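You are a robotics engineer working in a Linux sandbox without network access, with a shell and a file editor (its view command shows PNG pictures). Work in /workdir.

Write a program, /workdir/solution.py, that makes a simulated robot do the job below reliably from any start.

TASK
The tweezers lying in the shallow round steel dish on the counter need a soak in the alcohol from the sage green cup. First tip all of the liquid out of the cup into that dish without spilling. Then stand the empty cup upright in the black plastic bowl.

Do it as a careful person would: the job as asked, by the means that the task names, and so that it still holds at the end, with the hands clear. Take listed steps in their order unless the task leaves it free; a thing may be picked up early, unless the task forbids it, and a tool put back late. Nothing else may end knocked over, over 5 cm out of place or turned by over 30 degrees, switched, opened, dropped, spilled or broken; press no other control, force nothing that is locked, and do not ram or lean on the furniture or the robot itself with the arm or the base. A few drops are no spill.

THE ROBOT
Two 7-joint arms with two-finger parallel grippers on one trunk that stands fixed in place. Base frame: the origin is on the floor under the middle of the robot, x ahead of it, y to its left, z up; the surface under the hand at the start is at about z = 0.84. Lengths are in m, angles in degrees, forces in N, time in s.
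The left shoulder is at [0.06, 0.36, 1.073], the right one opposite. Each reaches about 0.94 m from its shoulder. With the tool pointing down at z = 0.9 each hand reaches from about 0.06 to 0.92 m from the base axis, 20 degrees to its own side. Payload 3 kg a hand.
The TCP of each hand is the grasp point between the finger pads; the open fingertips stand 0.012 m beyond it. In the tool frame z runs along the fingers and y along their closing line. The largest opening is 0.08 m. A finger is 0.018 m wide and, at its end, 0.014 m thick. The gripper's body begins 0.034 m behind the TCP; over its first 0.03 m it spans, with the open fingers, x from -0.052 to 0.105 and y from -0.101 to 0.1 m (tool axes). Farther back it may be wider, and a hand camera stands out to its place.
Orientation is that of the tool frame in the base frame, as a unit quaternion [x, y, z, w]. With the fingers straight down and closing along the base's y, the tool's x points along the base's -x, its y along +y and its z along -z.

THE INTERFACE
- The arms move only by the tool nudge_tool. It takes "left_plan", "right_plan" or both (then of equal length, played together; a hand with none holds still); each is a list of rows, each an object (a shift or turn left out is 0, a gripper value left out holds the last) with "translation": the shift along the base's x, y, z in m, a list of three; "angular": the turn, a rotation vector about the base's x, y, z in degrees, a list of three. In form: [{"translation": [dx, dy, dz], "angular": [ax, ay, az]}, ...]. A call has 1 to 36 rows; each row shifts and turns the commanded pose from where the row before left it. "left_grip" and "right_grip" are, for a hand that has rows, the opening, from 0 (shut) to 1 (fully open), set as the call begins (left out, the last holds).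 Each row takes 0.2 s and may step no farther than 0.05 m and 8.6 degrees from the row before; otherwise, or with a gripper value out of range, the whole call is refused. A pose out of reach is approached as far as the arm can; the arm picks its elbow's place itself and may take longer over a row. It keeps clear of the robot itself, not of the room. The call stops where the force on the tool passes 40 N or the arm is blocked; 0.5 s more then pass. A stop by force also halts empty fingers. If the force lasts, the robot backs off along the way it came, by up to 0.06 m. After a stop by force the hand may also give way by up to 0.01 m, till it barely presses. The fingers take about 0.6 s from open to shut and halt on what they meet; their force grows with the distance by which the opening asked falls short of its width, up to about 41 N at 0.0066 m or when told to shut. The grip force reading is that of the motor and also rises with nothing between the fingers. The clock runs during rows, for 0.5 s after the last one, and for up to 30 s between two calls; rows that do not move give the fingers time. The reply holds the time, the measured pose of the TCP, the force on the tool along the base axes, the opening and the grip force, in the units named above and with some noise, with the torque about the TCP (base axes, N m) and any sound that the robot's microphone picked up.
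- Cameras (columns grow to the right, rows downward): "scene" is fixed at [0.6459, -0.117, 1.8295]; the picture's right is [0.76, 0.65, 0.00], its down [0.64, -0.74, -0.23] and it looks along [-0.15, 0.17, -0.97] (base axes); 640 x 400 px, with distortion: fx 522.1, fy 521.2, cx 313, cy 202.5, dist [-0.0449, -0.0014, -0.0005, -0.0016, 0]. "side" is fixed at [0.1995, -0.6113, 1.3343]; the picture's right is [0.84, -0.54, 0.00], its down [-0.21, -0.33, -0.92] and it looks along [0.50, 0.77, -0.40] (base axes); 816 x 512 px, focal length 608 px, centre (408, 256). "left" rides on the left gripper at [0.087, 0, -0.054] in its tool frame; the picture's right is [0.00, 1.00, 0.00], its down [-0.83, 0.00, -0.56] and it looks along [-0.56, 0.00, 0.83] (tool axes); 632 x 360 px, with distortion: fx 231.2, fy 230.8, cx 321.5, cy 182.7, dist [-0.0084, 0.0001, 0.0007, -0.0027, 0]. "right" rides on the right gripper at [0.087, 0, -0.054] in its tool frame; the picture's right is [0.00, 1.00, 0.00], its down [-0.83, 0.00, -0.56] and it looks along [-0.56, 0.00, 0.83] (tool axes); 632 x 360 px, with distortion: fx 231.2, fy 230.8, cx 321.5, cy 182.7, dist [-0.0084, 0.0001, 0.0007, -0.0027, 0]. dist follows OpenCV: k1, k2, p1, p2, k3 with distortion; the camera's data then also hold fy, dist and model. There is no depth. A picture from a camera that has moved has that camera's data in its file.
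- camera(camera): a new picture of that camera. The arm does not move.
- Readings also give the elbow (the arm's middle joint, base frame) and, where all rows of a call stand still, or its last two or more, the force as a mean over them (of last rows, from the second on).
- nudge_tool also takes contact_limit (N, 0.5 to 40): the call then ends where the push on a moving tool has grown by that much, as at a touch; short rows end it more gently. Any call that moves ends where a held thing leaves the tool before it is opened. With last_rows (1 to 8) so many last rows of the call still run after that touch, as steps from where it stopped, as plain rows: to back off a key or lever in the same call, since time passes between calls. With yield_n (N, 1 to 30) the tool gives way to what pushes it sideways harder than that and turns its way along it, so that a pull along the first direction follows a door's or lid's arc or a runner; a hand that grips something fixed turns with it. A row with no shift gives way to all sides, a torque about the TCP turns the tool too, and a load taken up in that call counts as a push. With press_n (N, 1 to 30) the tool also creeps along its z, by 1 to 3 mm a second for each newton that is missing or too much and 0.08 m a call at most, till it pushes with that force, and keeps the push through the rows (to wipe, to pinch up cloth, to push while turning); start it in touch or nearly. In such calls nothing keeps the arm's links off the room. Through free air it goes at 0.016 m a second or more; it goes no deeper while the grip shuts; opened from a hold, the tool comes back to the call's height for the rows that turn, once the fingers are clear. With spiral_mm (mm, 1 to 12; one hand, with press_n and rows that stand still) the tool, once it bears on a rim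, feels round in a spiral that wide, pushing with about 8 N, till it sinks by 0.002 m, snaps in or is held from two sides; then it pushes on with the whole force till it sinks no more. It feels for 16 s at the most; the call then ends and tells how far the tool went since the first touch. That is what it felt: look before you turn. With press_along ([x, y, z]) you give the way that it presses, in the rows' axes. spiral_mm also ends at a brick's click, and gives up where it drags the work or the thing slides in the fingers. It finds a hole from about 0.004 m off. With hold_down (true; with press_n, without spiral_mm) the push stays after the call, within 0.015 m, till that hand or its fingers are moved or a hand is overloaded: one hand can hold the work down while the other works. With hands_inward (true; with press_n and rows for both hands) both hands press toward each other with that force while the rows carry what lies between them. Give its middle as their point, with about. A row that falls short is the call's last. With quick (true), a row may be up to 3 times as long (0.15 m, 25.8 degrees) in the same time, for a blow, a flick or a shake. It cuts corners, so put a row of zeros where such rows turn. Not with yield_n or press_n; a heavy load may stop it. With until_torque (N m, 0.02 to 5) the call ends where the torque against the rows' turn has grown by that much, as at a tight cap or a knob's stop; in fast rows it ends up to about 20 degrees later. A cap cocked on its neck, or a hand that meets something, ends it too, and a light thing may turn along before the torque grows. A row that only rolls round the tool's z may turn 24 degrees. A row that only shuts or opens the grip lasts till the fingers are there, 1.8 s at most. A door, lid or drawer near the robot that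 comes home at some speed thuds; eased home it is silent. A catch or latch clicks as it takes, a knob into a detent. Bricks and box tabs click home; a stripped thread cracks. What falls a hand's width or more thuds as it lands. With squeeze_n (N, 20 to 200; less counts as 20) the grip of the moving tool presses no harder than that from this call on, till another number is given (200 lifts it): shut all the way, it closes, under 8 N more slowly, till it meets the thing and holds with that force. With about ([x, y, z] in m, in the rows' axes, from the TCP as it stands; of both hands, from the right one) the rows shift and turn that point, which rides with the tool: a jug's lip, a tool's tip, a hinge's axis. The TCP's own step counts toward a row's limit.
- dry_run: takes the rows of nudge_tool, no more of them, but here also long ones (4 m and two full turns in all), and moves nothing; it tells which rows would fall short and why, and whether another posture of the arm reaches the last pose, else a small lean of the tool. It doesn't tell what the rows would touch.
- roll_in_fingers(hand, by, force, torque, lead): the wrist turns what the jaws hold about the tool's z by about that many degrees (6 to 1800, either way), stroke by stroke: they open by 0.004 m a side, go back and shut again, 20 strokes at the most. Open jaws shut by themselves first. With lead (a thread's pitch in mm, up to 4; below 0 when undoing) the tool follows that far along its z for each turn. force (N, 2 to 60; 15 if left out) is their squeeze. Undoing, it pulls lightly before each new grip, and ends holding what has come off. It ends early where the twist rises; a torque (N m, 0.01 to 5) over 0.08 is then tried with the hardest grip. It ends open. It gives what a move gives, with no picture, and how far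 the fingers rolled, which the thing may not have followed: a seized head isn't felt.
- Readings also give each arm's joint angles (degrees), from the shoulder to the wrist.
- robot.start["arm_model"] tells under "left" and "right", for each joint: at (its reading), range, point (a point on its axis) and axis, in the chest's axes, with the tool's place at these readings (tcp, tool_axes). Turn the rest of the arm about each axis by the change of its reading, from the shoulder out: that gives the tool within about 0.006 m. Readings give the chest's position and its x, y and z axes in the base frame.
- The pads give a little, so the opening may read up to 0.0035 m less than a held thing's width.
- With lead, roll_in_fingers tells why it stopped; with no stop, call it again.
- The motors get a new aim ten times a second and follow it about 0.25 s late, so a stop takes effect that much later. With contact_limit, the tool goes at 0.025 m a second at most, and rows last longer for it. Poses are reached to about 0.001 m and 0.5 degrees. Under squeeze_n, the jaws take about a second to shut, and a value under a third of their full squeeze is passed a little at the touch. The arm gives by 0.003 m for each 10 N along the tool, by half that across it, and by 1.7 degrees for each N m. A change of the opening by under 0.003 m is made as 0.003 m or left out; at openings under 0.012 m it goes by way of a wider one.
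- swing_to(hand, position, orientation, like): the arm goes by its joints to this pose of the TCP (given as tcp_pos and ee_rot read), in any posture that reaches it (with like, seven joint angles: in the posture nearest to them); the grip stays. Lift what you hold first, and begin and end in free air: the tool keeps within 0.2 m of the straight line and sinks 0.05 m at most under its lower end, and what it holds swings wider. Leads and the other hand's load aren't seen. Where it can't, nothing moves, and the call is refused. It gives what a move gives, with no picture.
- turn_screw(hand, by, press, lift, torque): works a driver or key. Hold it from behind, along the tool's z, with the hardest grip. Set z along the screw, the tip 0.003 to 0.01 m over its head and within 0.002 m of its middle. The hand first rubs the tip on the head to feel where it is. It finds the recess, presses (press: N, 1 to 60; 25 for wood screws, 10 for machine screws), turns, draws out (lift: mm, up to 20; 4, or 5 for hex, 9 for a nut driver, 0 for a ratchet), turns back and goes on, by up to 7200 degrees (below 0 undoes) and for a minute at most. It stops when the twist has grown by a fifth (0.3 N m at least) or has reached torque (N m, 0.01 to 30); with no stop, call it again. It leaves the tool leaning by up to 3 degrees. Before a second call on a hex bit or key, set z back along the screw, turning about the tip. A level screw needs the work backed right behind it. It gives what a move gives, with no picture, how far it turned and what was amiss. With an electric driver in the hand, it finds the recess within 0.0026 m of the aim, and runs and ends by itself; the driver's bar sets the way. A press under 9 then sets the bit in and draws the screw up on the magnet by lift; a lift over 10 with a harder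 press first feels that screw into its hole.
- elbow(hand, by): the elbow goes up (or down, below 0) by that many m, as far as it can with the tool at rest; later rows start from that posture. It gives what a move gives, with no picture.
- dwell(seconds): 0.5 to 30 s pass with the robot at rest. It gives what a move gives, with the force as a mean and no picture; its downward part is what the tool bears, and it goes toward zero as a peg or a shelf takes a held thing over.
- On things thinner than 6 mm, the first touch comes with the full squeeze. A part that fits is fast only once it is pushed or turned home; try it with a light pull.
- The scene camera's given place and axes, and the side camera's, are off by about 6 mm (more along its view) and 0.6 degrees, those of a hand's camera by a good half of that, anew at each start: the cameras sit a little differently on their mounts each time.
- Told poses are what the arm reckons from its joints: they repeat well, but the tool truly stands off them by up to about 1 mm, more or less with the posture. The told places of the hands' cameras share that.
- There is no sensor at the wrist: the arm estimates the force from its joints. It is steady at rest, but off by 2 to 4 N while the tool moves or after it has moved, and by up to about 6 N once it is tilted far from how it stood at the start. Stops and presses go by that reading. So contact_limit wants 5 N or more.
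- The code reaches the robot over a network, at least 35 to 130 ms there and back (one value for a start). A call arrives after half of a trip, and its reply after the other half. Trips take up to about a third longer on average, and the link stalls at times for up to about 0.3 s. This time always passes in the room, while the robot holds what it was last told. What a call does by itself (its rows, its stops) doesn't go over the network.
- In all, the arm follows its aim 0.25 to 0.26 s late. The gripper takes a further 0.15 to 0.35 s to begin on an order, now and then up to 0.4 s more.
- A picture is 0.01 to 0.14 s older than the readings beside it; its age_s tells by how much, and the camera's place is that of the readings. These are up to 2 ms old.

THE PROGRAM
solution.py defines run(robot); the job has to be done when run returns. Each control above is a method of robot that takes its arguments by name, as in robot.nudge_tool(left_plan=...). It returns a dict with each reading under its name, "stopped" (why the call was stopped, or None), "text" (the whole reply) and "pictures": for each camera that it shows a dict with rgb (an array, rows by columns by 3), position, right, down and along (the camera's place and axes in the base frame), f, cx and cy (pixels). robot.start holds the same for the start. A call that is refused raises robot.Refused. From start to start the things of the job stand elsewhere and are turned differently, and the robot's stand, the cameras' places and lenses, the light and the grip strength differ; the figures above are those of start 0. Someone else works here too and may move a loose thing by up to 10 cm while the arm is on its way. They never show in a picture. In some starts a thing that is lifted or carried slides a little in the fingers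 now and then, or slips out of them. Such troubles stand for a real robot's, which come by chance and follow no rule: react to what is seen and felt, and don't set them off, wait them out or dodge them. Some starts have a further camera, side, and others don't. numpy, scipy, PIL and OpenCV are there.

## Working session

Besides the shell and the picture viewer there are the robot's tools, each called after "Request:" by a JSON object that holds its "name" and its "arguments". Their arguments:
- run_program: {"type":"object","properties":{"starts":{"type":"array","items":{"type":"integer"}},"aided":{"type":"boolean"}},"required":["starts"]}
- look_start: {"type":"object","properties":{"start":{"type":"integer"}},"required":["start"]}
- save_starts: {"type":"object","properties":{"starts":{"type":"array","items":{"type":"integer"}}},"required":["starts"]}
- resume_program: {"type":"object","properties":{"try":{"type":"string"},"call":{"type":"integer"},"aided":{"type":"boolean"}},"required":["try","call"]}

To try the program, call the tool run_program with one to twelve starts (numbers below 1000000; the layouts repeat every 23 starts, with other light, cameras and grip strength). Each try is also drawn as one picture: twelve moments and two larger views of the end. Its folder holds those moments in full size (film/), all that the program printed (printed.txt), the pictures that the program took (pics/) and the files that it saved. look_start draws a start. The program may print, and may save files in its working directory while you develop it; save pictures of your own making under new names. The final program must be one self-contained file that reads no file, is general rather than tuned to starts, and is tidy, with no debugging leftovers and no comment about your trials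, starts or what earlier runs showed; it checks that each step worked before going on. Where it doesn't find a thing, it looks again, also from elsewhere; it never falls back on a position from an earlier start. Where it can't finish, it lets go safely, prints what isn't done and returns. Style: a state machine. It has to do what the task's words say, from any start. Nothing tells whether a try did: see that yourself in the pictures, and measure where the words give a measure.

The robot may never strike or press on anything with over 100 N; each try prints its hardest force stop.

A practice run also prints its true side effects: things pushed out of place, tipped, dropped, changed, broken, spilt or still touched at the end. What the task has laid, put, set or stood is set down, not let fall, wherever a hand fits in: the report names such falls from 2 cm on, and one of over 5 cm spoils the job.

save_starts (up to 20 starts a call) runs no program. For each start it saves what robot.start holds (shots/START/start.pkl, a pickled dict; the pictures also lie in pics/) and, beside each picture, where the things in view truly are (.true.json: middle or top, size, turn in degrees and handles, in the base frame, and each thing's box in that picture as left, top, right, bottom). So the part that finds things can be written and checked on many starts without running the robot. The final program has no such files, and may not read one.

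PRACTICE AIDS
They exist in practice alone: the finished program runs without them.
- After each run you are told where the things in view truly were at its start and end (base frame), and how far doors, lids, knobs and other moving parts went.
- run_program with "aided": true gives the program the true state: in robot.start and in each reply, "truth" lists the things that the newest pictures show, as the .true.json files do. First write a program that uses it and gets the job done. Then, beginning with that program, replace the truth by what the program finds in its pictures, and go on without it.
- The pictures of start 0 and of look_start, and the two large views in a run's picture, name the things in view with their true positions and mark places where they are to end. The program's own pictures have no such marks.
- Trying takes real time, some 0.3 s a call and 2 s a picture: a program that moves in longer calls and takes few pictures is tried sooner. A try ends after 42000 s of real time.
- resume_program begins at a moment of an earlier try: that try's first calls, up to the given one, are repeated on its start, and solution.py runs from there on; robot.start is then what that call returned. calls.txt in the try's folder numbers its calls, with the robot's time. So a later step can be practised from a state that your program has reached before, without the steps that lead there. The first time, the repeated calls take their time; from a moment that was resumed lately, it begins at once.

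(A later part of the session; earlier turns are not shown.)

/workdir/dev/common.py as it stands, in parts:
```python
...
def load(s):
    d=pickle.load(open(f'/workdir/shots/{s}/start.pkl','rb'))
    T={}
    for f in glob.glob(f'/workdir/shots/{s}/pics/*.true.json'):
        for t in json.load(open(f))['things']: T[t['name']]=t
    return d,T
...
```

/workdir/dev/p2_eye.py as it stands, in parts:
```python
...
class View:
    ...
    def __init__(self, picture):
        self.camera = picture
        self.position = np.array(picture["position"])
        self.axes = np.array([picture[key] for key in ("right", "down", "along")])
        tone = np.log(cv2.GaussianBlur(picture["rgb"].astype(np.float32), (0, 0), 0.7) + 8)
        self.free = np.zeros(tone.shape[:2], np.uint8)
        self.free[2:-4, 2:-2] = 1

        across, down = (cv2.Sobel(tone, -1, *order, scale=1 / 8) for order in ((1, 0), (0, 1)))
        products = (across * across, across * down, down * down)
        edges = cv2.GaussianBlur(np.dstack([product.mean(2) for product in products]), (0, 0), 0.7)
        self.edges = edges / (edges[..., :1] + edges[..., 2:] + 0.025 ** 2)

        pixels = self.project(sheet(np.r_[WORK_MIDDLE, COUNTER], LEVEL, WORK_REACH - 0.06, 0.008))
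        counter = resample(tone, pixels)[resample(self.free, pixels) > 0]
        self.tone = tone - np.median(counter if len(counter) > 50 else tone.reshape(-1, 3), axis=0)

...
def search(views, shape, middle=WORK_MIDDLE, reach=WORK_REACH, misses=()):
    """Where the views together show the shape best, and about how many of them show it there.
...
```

Request:
{"name": "run_program", "arguments": {"starts": [100,101,102,103,104,105,106,107,108,109,110,111]}}

```text
start 100: the program ran to its end; ended at 74 s after 59 calls; force stops 0; side effects: none; picture: runs/026_start100/film.png
truly, at the start (base frame, m): sage tool cup middle [0.933, 0.197, 0.882], turned 155.0 degrees; steel instrument dish middle [0.8, 0.05, 0.856], turned 0.0 degrees; black tint bowl middle [0.697, -0.254, 0.868], turned -74.0 degrees; nail drill switch middle [0.873, -0.258, 0.865], slid to 0.0 (shut 0.0, open 0.012); cordless nail drill middle [0.905, -0.264, 0.851], turned -100.0 degrees; steel tweezers middle [0.8, 0.048, 0.848], turned 0.0 degrees; sprung leg of the tweezers middle [0.798, 0.053, 0.848], turned to 0.0 degrees (shut 0.0, open 5.0)
truly, at the end (base frame, m): sage tool cup middle [0.695, -0.244, 0.886], turned 141.0 degrees; steel instrument dish middle [0.8, 0.05, 0.856], turned 0.0 degrees; black tint bowl middle [0.697, -0.254, 0.868], turned -75.0 degrees; nail drill switch middle [0.873, -0.258, 0.865], slid to 0.0 (shut 0.0, open 0.012); cordless nail drill middle [0.905, -0.264, 0.851], turned -100.0 degrees; gold bangle middle [0.88, -0.48, 0.843], turned 0.0 degrees; steel tweezers middle [0.8, 0.048, 0.848], turned 0.0 degrees; honey wax cartridge middle [1.04, -0.26, 0.908], turned -90.0 degrees; sprung leg of the tweezers middle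 [0.798, 0.053, 0.848], turned to 0.0 degrees (shut 0.0, open 5.0); new brush head middle [0.973, -0.49, 0.894], turned -90.0 degrees; cleaner start key middle [1.026, -0.416, 0.882], slid to -0.0 (shut 0.0, open 0.002); worn brush head middle [0.988, -0.56, 1.039], turned -90.0 degrees; rose wax cartridge middle [1.1, -0.26, 0.908], turned -90.0 degrees; brush head stand middle [0.975, -0.49, 0.854], turned -90.0 degrees
truly, parts that move: nail drill switch slides from 0 (shut) to 12 (open) mm: 0 at the start, 0 to 0 on the way, 0 at the end; sprung leg of the tweezers turns from 0 (shut) to 5 (open) degrees: 0 at the start, 0 to 0 on the way, 0 at the end; half-minute key slides from 0 (shut) to 2 (open) mm: -0 at the start, -0 to -0 on the way, -0 at the end; one-minute key slides from 0 (shut) to 2 (open) mm: -0 at the start, -0 to -0 on the way, -0 at the end; wax heater switch slides from 0 (shut) to 12 (open) mm: 0 at the start, 0 to 0 on the way, 0 at the end; cleaner start key slides from 0 (shut) to 2 (open) mm: -0 at the start, -0 to -0 on the way, -0 at the end
Done: the liquid is in the dish and the empty cup stands in the bowl.

start 101: the program ran to its end; ended at 62 s after 48 calls; force stops 0; side effects: none; picture: runs/026_start101/film.png
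truly, at the start (base frame, m): sage tool cup middle [0.605, -0.006, 0.882], turned -167.0 degrees; steel instrument dish middle [0.8, 0.0, 0.856], turned 0.0 degrees; black tint bowl middle [0.639, -0.262, 0.868], turned -68.0 degrees
truly, at the end (base frame, m): sage tool cup middle [0.636, -0.252, 0.886], turned -177.0 degrees; steel instrument dish middle [0.8, 0.0, 0.856], turned 0.0 degrees; black tint bowl middle [0.639, -0.262, 0.868], turned -68.0 degrees; nail drill switch middle [0.873, -0.308, 0.865], slid to 0.0 (shut 0.0, open 0.012); cordless nail drill middle [0.905, -0.314, 0.851], turned -100.0 degrees; steel tweezers middle [0.8, -0.002, 0.848], turned 0.0 degrees; sprung leg of the tweezers middle [0.798, 0.003, 0.848], turned to -0.0 degrees (shut 0.0, open 5.0); gold bangle middle [0.88, -0.53, 0.843], turned 0.0 degrees; honey wax cartridge middle [1.04, -0.31, 0.908], turned -90.0 degrees
truly, parts that move: sprung leg of the tweezers turns from 0 (shut) to 5 (open) degrees: 0 at the start, 0 to 0 on the way, -0 at the end; nail drill switch slides from 0 (shut) to 12 (open) mm: 0 at the start, 0 to 0 on the way, 0 at the end; one-minute key slides from 0 (shut) to 2 (open) mm: -0 at the start, -0 to -0 on the way, -0 at the end; half-minute key slides from 0 (shut) to 2 (open) mm: -0 at the start, -0 to -0 on the way, -0 at the end; wax heater switch slides from 0 (shut) to 12 (open) mm: 0 at the start, 0 to 0 on the way, 0 at the end; cleaner start key slides from 0 (shut) to 2 (open) mm: -0 at the start, -0 to -0 on the way, -0 at the end
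Done: the liquid is in the dish and the empty cup stands in the bowl.

start 102: the program ran to its end; ended at 100 s after 87 calls; force stops 0; side effects: none; picture: runs/026_start102/film.png
truly, at the start (base frame, m): sage tool cup middle [0.717, 0.219, 0.882], turned 68.0 degrees; steel instrument dish middle [0.8, 0.05, 0.856], turned 0.0 degrees; black tint bowl middle [0.606, -0.118, 0.868], turned -80.0 degrees; nail drill switch middle [0.873, -0.258, 0.865], slid to 0.0 (shut 0.0, open 0.012); cordless nail drill middle [0.905, -0.264, 0.851], turned -100.0 degrees; steel tweezers middle [0.8, 0.048, 0.848], turned 0.0 degrees; sprung leg of the tweezers middle [0.798, 0.053, 0.848], turned to 0.0 degrees (shut 0.0, open 5.0)
truly, at the end (base frame, m): sage tool cup middle [0.593, -0.109, 0.886], turned 56.0 degrees; steel instrument dish middle [0.8, 0.05, 0.856], turned 0.0 degrees; black tint bowl middle [0.606, -0.119, 0.868], turned -80.0 degrees; steel tweezers middle [0.8, 0.048, 0.848], turned 0.0 degrees; sprung leg of the tweezers middle [0.798, 0.053, 0.848], turned to 0.0 degrees (shut 0.0, open 5.0); nail drill switch middle [0.873, -0.258, 0.865], slid to 0.0 (shut 0.0, open 0.012); cordless nail drill middle [0.905, -0.264, 0.851], turned -100.0 degrees
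truly, parts that move: nail drill switch slides from 0 (shut) to 12 (open) mm: 0 at the start, 0 to 0 on the way, 0 at the end; sprung leg of the tweezers turns from 0 (shut) to 5 (open) degrees: 0 at the start, 0 to 0 on the way, 0 at the end; half-minute key slides from 0 (shut) to 2 (open) mm: -0 at the start, -0 to -0 on the way, -0 at the end; one-minute key slides from 0 (shut) to 2 (open) mm: -0 at the start, -0 to -0 on the way, -0 at the end; top counter drawer slides from 0 (shut) to 380 (open) mm: 0 at the start, 0 to 0 on the way, 0 at the end; wax heater switch slides from 0 (shut) to 12 (open) mm: 0 at the start, 0 to 0 on the way, 0 at the end
TO_DISH: the cup doesn't sit firmly in the fingers
Done: the liquid is in the dish and the empty cup stands in the bowl.

start 103: the program ran to its end; ended at 73 s after 49 calls; force stops 0; side effects: none; picture: runs/026_start103/film.png
truly, at the start (base frame, m): sage tool cup middle [0.72, 0.336, 0.882], turned 143.0 degrees; steel instrument dish middle [0.8, 0.05, 0.856], turned 0.0 degrees; black tint bowl middle [0.675, -0.216, 0.868], turned -148.0 degrees; sprung leg of the tweezers middle [0.798, 0.053, 0.848], turned to 0.0 degrees (shut 0.0, open 5.0); steel tweezers middle [0.8, 0.048, 0.848], turned 0.0 degrees; yellow hair tie middle [0.85, 0.41, 0.842], turned 0.0 degrees; big kabuki brush middle [0.892, 0.328, 0.853], turned -90.0 degrees
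truly, at the end (base frame, m): sage tool cup middle [0.684, -0.21, 0.886], turned 118.0 degrees; steel instrument dish middle [0.8, 0.05, 0.856], turned 0.0 degrees; black tint bowl middle [0.675, -0.216, 0.868], turned -148.0 degrees; nail drill switch middle [0.873, -0.258, 0.865], slid to 0.0 (shut 0.0, open 0.012); cordless nail drill middle [0.905, -0.264, 0.851], turned -100.0 degrees; steel tweezers middle [0.8, 0.048, 0.848], turned 0.0 degrees; sprung leg of the tweezers middle [0.798, 0.053, 0.848], turned to 0.0 degrees (shut 0.0, open 5.0); honey wax cartridge middle [1.04, -0.26, 0.908], turned -90.0 degrees; gold bangle middle [0.88, -0.48, 0.843], turned 0.0 degrees
truly, parts that move: sprung leg of the tweezers turns from 0 (shut) to 5 (open) degrees: 0 at the start, 0 to 0 on the way, 0 at the end; hair dryer switch slides from 0 (shut) to 24 (open) mm: -0 at the start, -0 to -0 on the way, -0 at the end; top counter drawer slides from 0 (shut) to 380 (open) mm: 0 at the start, 0 to 0 on the way, 0 at the end; half-minute key slides from 0 (shut) to 2 (open) mm: -0 at the start, -0 to -0 on the way, -0 at the end; one-minute key slides from 0 (shut) to 2 (open) mm: -0 at the start, -0 to -0 on the way, -0 at the end; nail drill switch slides from 0 (shut) to 12 (open) mm: 0 at the start, 0 to 0 on the way, 0 at the end; wax heater switch slides from 0 (shut) to 12 (open) mm: 0 at the start, 0 to 0 on the way, 0 at the end; cleaner start key slides from 0 (shut) to 2 (open) mm: -0 at the start, -0 to -0 on the way, -0 at the end
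Done: the liquid is in the dish and the empty cup stands in the bowl.

start 104: the program ran to its end; ended at 78 s after 83 calls; force stops 0; side effects: none; picture: runs/026_start104/film.png
truly, at the start (base frame, m): sage tool cup middle [0.654, 0.225, 0.882], turned 69.0 degrees; steel instrument dish middle [0.8, 0.1, 0.856], turned 0.0 degrees; black tint bowl middle [0.628, 0.075, 0.868], turned -58.0 degrees; steel tweezers middle [0.8, 0.098, 0.848], turned 0.0 degrees; sprung leg of the tweezers middle [0.798, 0.103, 0.848], turned to 0.0 degrees (shut 0.0, open 5.0); nail drill switch middle [0.873, -0.208, 0.865], slid to 0.0 (shut 0.0, open 0.012)
truly, at the end (base frame, m): sage tool cup middle [0.623, 0.083, 0.886], turned 86.0 degrees; steel instrument dish middle [0.8, 0.1, 0.856], turned 0.0 degrees; black tint bowl middle [0.628, 0.075, 0.868], turned -58.0 degrees; steel tweezers middle [0.8, 0.098, 0.848], turned 0.0 degrees; sprung leg of the tweezers middle [0.798, 0.103, 0.848], turned to 0.0 degrees (shut 0.0, open 5.0); nail drill switch middle [0.873, -0.208, 0.865], slid to 0.0 (shut 0.0, open 0.012)
truly, parts that move: sprung leg of the tweezers turns from 0 (shut) to 5 (open) degrees: 0 at the start, 0 to 0 on the way, 0 at the end; nail drill switch slides from 0 (shut) to 12 (open) mm: 0 at the start, 0 to 0 on the way, 0 at the end; top counter drawer slides from 0 (shut) to 380 (open) mm: 0 at the start, 0 to 0 on the way, 0 at the end; one-minute key slides from 0 (shut) to 2 (open) mm: -0 at the start, -0 to -0 on the way, -0 at the end; half-minute key slides from 0 (shut) to 2 (open) mm: -0 at the start, -0 to -0 on the way, -0 at the end; wax heater switch slides from 0 (shut) to 12 (open) mm: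 0 at the start, 0 to 0 on the way, 0 at the end
Done: the liquid is in the dish and the empty cup stands in the bowl.

start 105: the program ran to its end; ended at 62 s after 47 calls; force stops 0; side effects: none; picture: runs/026_start105/film.png
truly, at the start (base frame, m): sage tool cup middle [0.66, 0.054, 0.882], turned -45.0 degrees; steel instrument dish middle [0.8, 0.05, 0.856], turned 0.0 degrees; black tint bowl middle [0.635, -0.234, 0.868], turned 136.0 degrees; sprung leg of the tweezers middle [0.798, 0.053, 0.848], turned to 0.0 degrees (shut 0.0, open 5.0); steel tweezers middle [0.8, 0.048, 0.848], turned 0.0 degrees
truly, at the end (base frame, m): sage tool cup middle [0.645, -0.243, 0.886], turned -50.0 degrees; steel instrument dish middle [0.8, 0.05, 0.856], turned 0.0 degrees; black tint bowl middle [0.635, -0.234, 0.868], turned 136.0 degrees; nail drill switch middle [0.873, -0.258, 0.865], slid to 0.0 (shut 0.0, open 0.012); cordless nail drill middle [0.905, -0.264, 0.851], turned -100.0 degrees; steel tweezers middle [0.8, 0.048, 0.848], turned 0.0 degrees; sprung leg of the tweezers middle [0.798, 0.053, 0.848], turned to 0.0 degrees (shut 0.0, open 5.0); gold bangle middle [0.88, -0.48, 0.843], turned 0.0 degrees; honey wax cartridge middle [1.04, -0.26, 0.908], turned -90.0 degrees
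truly, parts that move: sprung leg of the tweezers turns from 0 (shut) to 5 (open) degrees: 0 at the start, 0 to 0 on the way, 0 at the end; nail drill switch slides from 0 (shut) to 12 (open) mm: 0 at the start, 0 to 0 on the way, 0 at the end; wax heater switch slides from 0 (shut) to 12 (open) mm: 0 at the start, 0 to 0 on the way, 0 at the end; one-minute key slides from 0 (shut) to 2 (open) mm: -0 at the start, -0 to -0 on the way, -0 at the end; half-minute key slides from 0 (shut) to 2 (open) mm: -0 at the start, -0 to -0 on the way, -0 at the end
Done: the liquid is in the dish and the empty cup stands in the bowl.

start 106: the program ran to its end; ended at 69 s after 51 calls; force stops 0; side effects: none; picture: runs/026_start106/film.png
truly, at the start (base frame, m): sage tool cup middle [0.681, 0.246, 0.882], turned -73.0 degrees; steel instrument dish middle [0.8, 0.1, 0.856], turned 0.0 degrees; black tint bowl middle [0.641, -0.013, 0.868], turned 105.0 degrees; yellow hair tie middle [0.85, 0.46, 0.842], turned 0.0 degrees
truly, at the end (base frame, m): sage tool cup middle [0.649, -0.023, 0.886], turned -76.0 degrees; steel instrument dish middle [0.8, 0.1, 0.856], turned 0.0 degrees; black tint bowl middle [0.641, -0.013, 0.868], turned 105.0 degrees; steel tweezers middle [0.8, 0.098, 0.848], turned 0.0 degrees; sprung leg of the tweezers middle [0.798, 0.103, 0.848], turned to 0.0 degrees (shut 0.0, open 5.0); nail drill switch middle [0.873, -0.208, 0.865], slid to 0.0 (shut 0.0, open 0.012); cordless nail drill middle [0.905, -0.214, 0.851], turned -100.0 degrees
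truly, parts that move: sprung leg of the tweezers turns from 0 (shut) to 5 (open) degrees: 0 at the start, 0 to 0 on the way, 0 at the end; half-minute key slides from 0 (shut) to 2 (open) mm: -0 at the start, -0 to -0 on the way, -0 at the end; one-minute key slides from 0 (shut) to 2 (open) mm: -0 at the start, -0 to -0 on the way, -0 at the end; top counter drawer slides from 0 (shut) to 380 (open) mm: 0 at the start, 0 to 0 on the way, 0 at the end; nail drill switch slides from 0 (shut) to 12 (open) mm: 0 at the start, 0 to 0 on the way, 0 at the end; wax heater switch slides from 0 (shut) to 12 (open) mm: 0 at the start, 0 to 0 on the way, 0 at the end
Done: the liquid is in the dish and the empty cup stands in the bowl.

start 107: the program ran to its end; ended at 121 s after 98 calls; force stops 0; side effects: none; picture: runs/026_start107/film.png
truly, at the start (base frame, m): sage tool cup middle [0.859, 0.163, 0.882], turned 50.0 degrees; steel instrument dish middle [0.8, 0.05, 0.856], turned 0.0 degrees; black tint bowl middle [0.644, -0.208, 0.868], turned -98.0 degrees
truly, at the end (base frame, m): sage tool cup middle [0.651, -0.197, 0.886], turned 53.0 degrees; steel instrument dish middle [0.8, 0.05, 0.856], turned 0.0 degrees; black tint bowl middle [0.644, -0.208, 0.868], turned -98.0 degrees; nail drill switch middle [0.873, -0.258, 0.865], slid to 0.0 (shut 0.0, open 0.012); cordless nail drill middle [0.905, -0.264, 0.851], turned -100.0 degrees; steel tweezers middle [0.8, 0.048, 0.848], turned 0.0 degrees; sprung leg of the tweezers middle [0.798, 0.053, 0.848], turned to 0.0 degrees (shut 0.0, open 5.0); honey wax cartridge middle [1.04, -0.26, 0.908], turned -90.0 degrees; gold bangle middle [0.88, -0.48, 0.843], turned 0.0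 degrees
truly, parts that move: sprung leg of the tweezers turns from 0 (shut) to 5 (open) degrees: 0 at the start, 0 to 0 on the way, 0 at the end; one-minute key slides from 0 (shut) to 2 (open) mm: -0 at the start, -0 to -0 on the way, -0 at the end; half-minute key slides from 0 (shut) to 2 (open) mm: -0 at the start, -0 to -0 on the way, -0 at the end; wax heater switch slides from 0 (shut) to 12 (open) mm: 0 at the start, 0 to 0 on the way, 0 at the end; nail drill switch slides from 0 (shut) to 12 (open) mm: 0 at the start, 0 to 0 on the way, 0 at the end; cleaner start key slides from 0 (shut) to 2 (open) mm: -0 at the start, -0 to -0 on the way, -0 at the end
TO_DISH: the cup doesn't sit firmly in the fingers
TO_DISH: the cup doesn't sit firmly in the fingers
Done: the liquid is in the dish and the empty cup stands in the bowl.

start 108: the program ran to its end; ended at 72 s after 48 calls; force stops 0; side effects: none; picture: runs/026_start108/film.png
truly, at the start (base frame, m): sage tool cup middle [0.588, 0.299, 0.882], turned 22.0 degrees; steel instrument dish middle [0.8, 0.05, 0.856], turned 0.0 degrees; black tint bowl middle [0.627, -0.294, 0.868], turned 85.0 degrees; nail drill switch middle [0.873, -0.258, 0.865], slid to 0.0 (shut 0.0, open 0.012); cordless nail drill middle [0.905, -0.264, 0.851], turned -100.0 degrees
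truly, at the end (base frame, m): sage tool cup middle [0.628, -0.306, 0.886], turned -21.0 degrees; steel instrument dish middle [0.8, 0.05, 0.856], turned 0.0 degrees; black tint bowl middle [0.627, -0.294, 0.868], turned 85.0 degrees; nail drill switch middle [0.873, -0.258, 0.865], slid to 0.0 (shut 0.0, open 0.012); cordless nail drill middle [0.905, -0.264, 0.851], turned -100.0 degrees; gold bangle middle [0.88, -0.48, 0.843], turned 0.0 degrees; new brush head middle [0.973, -0.49, 0.894], turned -90.0 degrees; worn brush head middle [0.988, -0.56, 1.039], turned -90.0 degrees
truly, parts that move: nail drill switch slides from 0 (shut) to 12 (open) mm: 0 at the start, 0 to 0 on the way, 0 at the end; sprung leg of the tweezers turns from 0 (shut) to 5 (open) degrees: 0 at the start, 0 to 0 on the way, 0 at the end; top counter drawer slides from 0 (shut) to 380 (open) mm: 0 at the start, 0 to 0 on the way, 0 at the end; wax heater switch slides from 0 (shut) to 12 (open) mm: 0 at the start, 0 to 0 on the way, 0 at the end; one-minute key slides from 0 (shut) to 2 (open) mm: -0 at the start, -0 to -0 on the way, -0 at the end; half-minute key slides from 0 (shut) to 2 (open) mm: -0 at the start, -0 to -0 on the way, -0 at the end; cleaner start key slides from 0 (shut) to 2 (open) mm: -0 at the start, -0 to -0 on the way, -0 at the end
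Done: the liquid is in the dish and the empty cup stands in the bowl.

start 109: the program ran to its end; ended at 63 s after 41 calls; force stops 0; side effects: none; picture: runs/026_start109/film.png
truly, at the start (base frame, m): sage tool cup middle [0.633, 0.121, 0.882], turned 27.0 degrees; steel instrument dish middle [0.8, 0.05, 0.856], turned 0.0 degrees; black tint bowl middle [0.715, -0.297, 0.868], turned -130.0 degrees; yellow hair tie middle [0.85, 0.41, 0.842], turned 0.0 degrees; sprung leg of the tweezers middle [0.798, 0.053, 0.848], turned to 0.0 degrees (shut 0.0, open 5.0); steel tweezers middle [0.8, 0.048, 0.848], turned 0.0 degrees; big kabuki brush middle [0.892, 0.328, 0.853], turned -90.0 degrees
truly, at the end (base frame, m): sage tool cup middle [0.724, -0.292, 0.886], turned -26.0 degrees; steel instrument dish middle [0.8, 0.05, 0.856], turned 0.0 degrees; black tint bowl middle [0.715, -0.297, 0.868], turned -130.0 degrees; nail drill switch middle [0.873, -0.258, 0.865], slid to 0.0 (shut 0.0, open 0.012); cordless nail drill middle [0.905, -0.264, 0.851], turned -100.0 degrees; gold bangle middle [0.88, -0.48, 0.843], turned 0.0 degrees; honey wax cartridge middle [1.04, -0.26, 0.908], turned -90.0 degrees; new brush head middle [0.973, -0.49, 0.894], turned -90.0 degrees; worn brush head middle [0.988, -0.56, 1.039], turned -90.0 degrees; cleaner start key middle [1.026, -0.416, 0.882], slid to -0.0 (shut 0.0, open 0.002); brush head stand middle [0.975, -0.49, 0.854], turned -90.0 degrees; ultrasonic cleaner lid middle [1.107, -0.38, 0.951], turned to -0.0 degrees (shut 0.0, open 100.0); electric toothbrush middle [0.99, -0.56, 0.926], turned -90.0 degrees; steel tweezers middle [0.8, 0.048, 0.848], turned 0.0 degrees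; rose wax cartridge middle [1.1, -0.26, 0.908], turned -90.0 degrees; sprung leg of the tweezers middle [0.798, 0.053, 0.848], turned to 0.0 degrees (shut 0.0, open 5.0)
truly, parts that move: sprung leg of the tweezers turns from 0 (shut) to 5 (open) degrees: 0 at the start, 0 to 0 on the way, 0 at the end; nail drill switch slides from 0 (shut) to 12 (open) mm: 0 at the start, 0 to 0 on the way, 0 at the end; one-minute key slides from 0 (shut) to 2 (open) mm: -0 at the start, -0 to -0 on the way, -0 at the end; wax heater switch slides from 0 (shut) to 12 (open) mm: 0 at the start, 0 to 0 on the way, 0 at the end; half-minute key slides from 0 (shut) to 2 (open) mm: -0 at the start, -0 to -0 on the way, -0 at the end; cleaner start key slides from 0 (shut) to 2 (open) mm: -0 at the start, -0 to -0 on the way, -0 at the end; ultrasonic cleaner lid turns from 0 (shut) to 100 (open) degrees: -0 at the start, -0 to -0 on the way, -0 at the end
Done: the liquid is in the dish and the empty cup stands in the bowl.

start 110: the program ran to its end; ended at 91 s after 62 calls; force stops 0; side effects: none; picture: runs/026_start110/film.png
truly, at the start (base frame, m): sage tool cup middle [0.79, 0.166, 0.882], turned 175.0 degrees; steel instrument dish middle [0.8, 0.05, 0.856], turned 0.0 degrees; black tint bowl middle [0.635, -0.327, 0.868], turned 2.0 degrees
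truly, at the end (base frame, m): sage tool cup middle [0.628, -0.329, 0.886], turned 156.0 degrees; steel instrument dish middle [0.8, 0.05, 0.856], turned 0.0 degrees; black tint bowl middle [0.635, -0.327, 0.868], turned 2.0 degrees; nail drill switch middle [0.873, -0.258, 0.865], slid to 0.0 (shut 0.0, open 0.012); cordless nail drill middle [0.905, -0.264, 0.851], turned -100.0 degrees; gold bangle middle [0.88, -0.48, 0.843], turned 0.0 degrees; new brush head middle [0.973, -0.49, 0.894], turned -90.0 degrees; worn brush head middle [0.988, -0.56, 1.039], turned -90.0 degrees
truly, parts that move: sprung leg of the tweezers turns from 0 (shut) to 5 (open) degrees: 0 at the start, 0 to 0 on the way, 0 at the end; one-minute key slides from 0 (shut) to 2 (open) mm: -0 at the start, -0 to -0 on the way, -0 at the end; half-minute key slides from 0 (shut) to 2 (open) mm: -0 at the start, -0 to -0 on the way, -0 at the end; wax heater switch slides from 0 (shut) to 12 (open) mm: 0 at the start, 0 to 0 on the way, 0 at the end; top counter drawer slides from 0 (shut) to 380 (open) mm: 0 at the start, 0 to 0 on the way, 0 at the end; nail drill switch slides from 0 (shut) to 12 (open) mm: 0 at the start, 0 to 0 on the way, 0 at the end; cleaner start key slides from 0 (shut) to 2 (open) mm: -0 at the start, -0 to -0 on the way, -0 at the end
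TO_DISH: the cup doesn't sit firmly in the fingers
Done: the liquid is in the dish and the empty cup stands in the bowl.

start 111: the program ran to its end; ended at 68 s after 50 calls; force stops 0; side effects: none; picture: runs/026_start111/film.png
truly, at the start (base frame, m): sage tool cup middle [0.631, 0.314, 0.882], turned -149.0 degrees; steel instrument dish middle [0.8, 0.0, 0.856], turned 0.0 degrees; black tint bowl middle [0.618, -0.105, 0.868], turned -22.0 degrees; steel tweezers middle [0.8, -0.002, 0.848], turned 0.0 degrees; sprung leg of the tweezers middle [0.798, 0.003, 0.848], turned to 0.0 degrees (shut 0.0, open 5.0)
truly, at the end (base frame, m): sage tool cup middle [0.611, -0.103, 0.886], turned 136.0 degrees; steel instrument dish middle [0.8, 0.0, 0.856], turned 0.0 degrees; black tint bowl middle [0.618, -0.105, 0.868], turned -22.0 degrees; steel tweezers middle [0.8, -0.002, 0.848], turned 0.0 degrees; sprung leg of the tweezers middle [0.798, 0.003, 0.848], turned to 0.0 degrees (shut 0.0, open 5.0); nail drill switch middle [0.873, -0.308, 0.865], slid to 0.0 (shut 0.0, open 0.012); cordless nail drill middle [0.905, -0.314, 0.851], turned -100.0 degrees
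truly, parts that move: sprung leg of the tweezers turns from 0 (shut) to 5 (open) degrees: 0 at the start, 0 to 0 on the way, 0 at the end; top counter drawer slides from 0 (shut) to 380 (open) mm: 0 at the start, 0 to 0 on the way, 0 at the end; hair dryer switch slides from 0 (shut) to 24 (open) mm: -0 at the start, -0 to -0 on the way, -0 at the end; half-minute key slides from 0 (shut) to 2 (open) mm: -0 at the start, -0 to -0 on the way, -0 at the end; one-minute key slides from 0 (shut) to 2 (open) mm: -0 at the start, -0 to -0 on the way, -0 at the end; nail drill switch slides from 0 (shut) to 12 (open) mm: 0 at the start, 0 to 0 on the way, 0 at the end; wax heater switch slides from 0 (shut) to 12 (open) mm: 0 at the start, 0 to 0 on the way, 0 at the end
Done: the liquid is in the dish and the empty cup stands in the bowl.
```

```bash
cd /workdir; md5sum solution.py; ls runs/026_start100 runs/026_start100/film runs/026_start100/pics | head -90; cat runs/026_start107/printed.txt
```

```text
33d7ab7851358ab82c8cc34e3bdb8fa9  solution.py
runs/026_start100:
calls.txt
film
film.png
pics
printed.txt
solution.py

runs/026_start100/film:
00_0s.png
01_0s.png
02_9s.png
03_11s.png
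04_13s.png
05_23s.png
06_30s.png
07_44s.png
08_53s.png
09_60s.png
10_72s.png
11_74s.png

runs/026_start100/pics:
000_left.json
000_left.png
000_right.json
000_right.png
000_scene.json
000_scene.png
000_side.json
000_side.png
001_scene.json
001_scene.png
002_right.json
002_right.png
003_left.json
003_left.png
004_side.json
004_side.png
008_left.json
008_left.png
009_scene.json
009_scene.png
010_right.json
010_right.png
011_side.json
011_side.png
013_left.json
013_left.png
014_scene.json
014_scene.png
015_right.json
015_right.png
016_side.json
016_side.png
018_left.json
018_left.png
019_scene.json
019_scene.png
020_right.json
020_right.png
021_side.json
021_side.png
023_left.json
023_left.png
024_scene.json
024_scene.png
025_right.json
025_right.png
026_side.json
026_side.png
028_left.json
028_left.png
032_left.json
032_left.png
034_left.json
034_left.png
037_left.json
037_left.png
039_left.json
039_left.png
042_left.json
042_left.png
047_left.json
047_left.png
050_left.json
050_left.png
053_left.json
053_left.png
055_left.json
TO_DISH: the cup doesn't sit firmly in the fingers
TO_DISH: the cup doesn't sit firmly in the fingers
Done: the liquid is in the dish and the empty cup stands in the bowl.
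```

View /workdir/runs/026_start107/film.png

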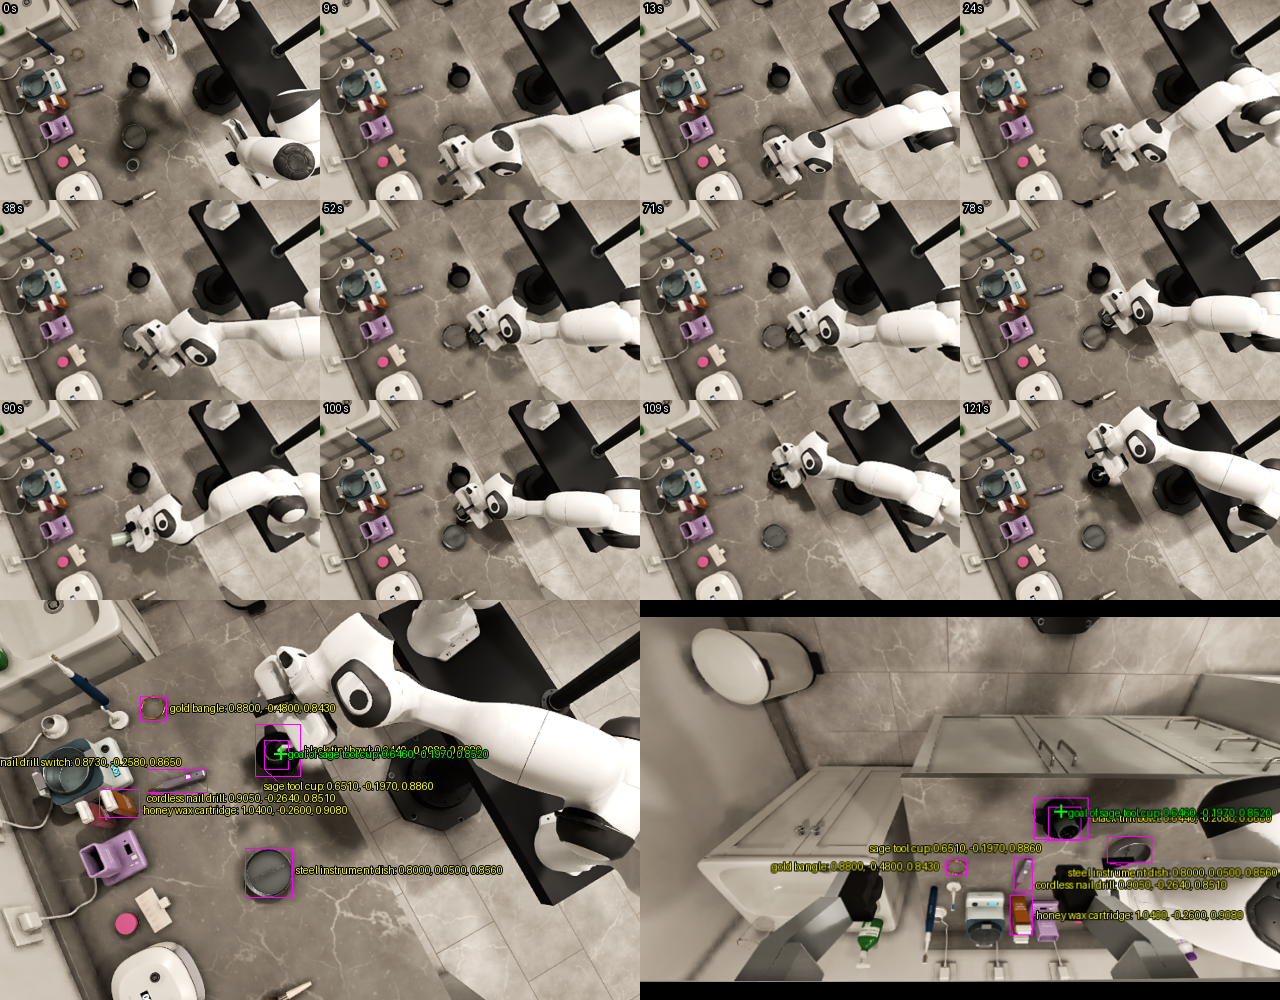

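```bash
cd /workdir; cat > dev/sheet_final.py <<'E'
import sys, glob, json, re, numpy as np, cv2
def proj(c,p):
    A=np.array([c[k] for k in('right','down','along')]); x,y,z=A@(np.array(p)-c['position'])
    return c['f']*x/z+c['cx'], c['f']*y/z+c['cy'], z
def crop(im,u,v,r,s=200):
    M=np.array([[s/(2*r),0,s/2-u*s/(2*r)],[0,s/(2*r),s/2-v*s/(2*r)]])
    return cv2.warpAffine(im,M,(s,s),flags=cv2.INTER_CUBIC)
run=sys.argv[1]; out=sys.argv[2]; tiles=[]
for arg in sys.argv[3:]:
    st,dy=arg.split(':'); d=f'runs/{run}_start{st}'
    c=json.load(open(d+'/pics/000_scene.json'))
    u,v,z=proj(c,[0.8,float(dy),0.856]); r=c['f']*0.11/z
    fs=sorted(glob.glob(d+'/film/*.png'))
    a=cv2.imread(fs[0]); b=cv2.imread(fs[-1]); k=a.shape[1]/640
    hand=[f for f in sorted(glob.glob(d+'/pics/*.png')) if re.search('left|right',f)]
    # the working hand's last picture
    from collections import Counter
    side=Counter(f.split('_')[-1] for f in hand).most_common(1)[0][0]
    last=[f for f in hand if f.endswith(side)][-1]
    h=cv2.imread(last)
    g=cv2.cvtColor(h,cv2.COLOR_BGR2GRAY)
    row=[crop(a,u*k,v*k,r*k),crop(b,u*k,v*k,r*k),crop(h,320,290,70)]
    t=np.hstack(row); cv2.putText(t,st,(4,18),0,0.6,(0,255,255),2); tiles.append(t)
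while len(tiles)%2: tiles.append(tiles[0]*0)
cv2.imwrite(out,np.vstack([np.hstack(tiles[i:i+2]) for i in range(0,len(tiles),2)]))
E
python3 dev/sheet_final.py 026 dev/final_026.png 100:0.05 101:0 102:0.05 103:0.05 104:0.1 105:0.05 106:0.1 107:0.05 108:0.05 109:0.05 110:0.05 111:0
```

```text
(no output)
```

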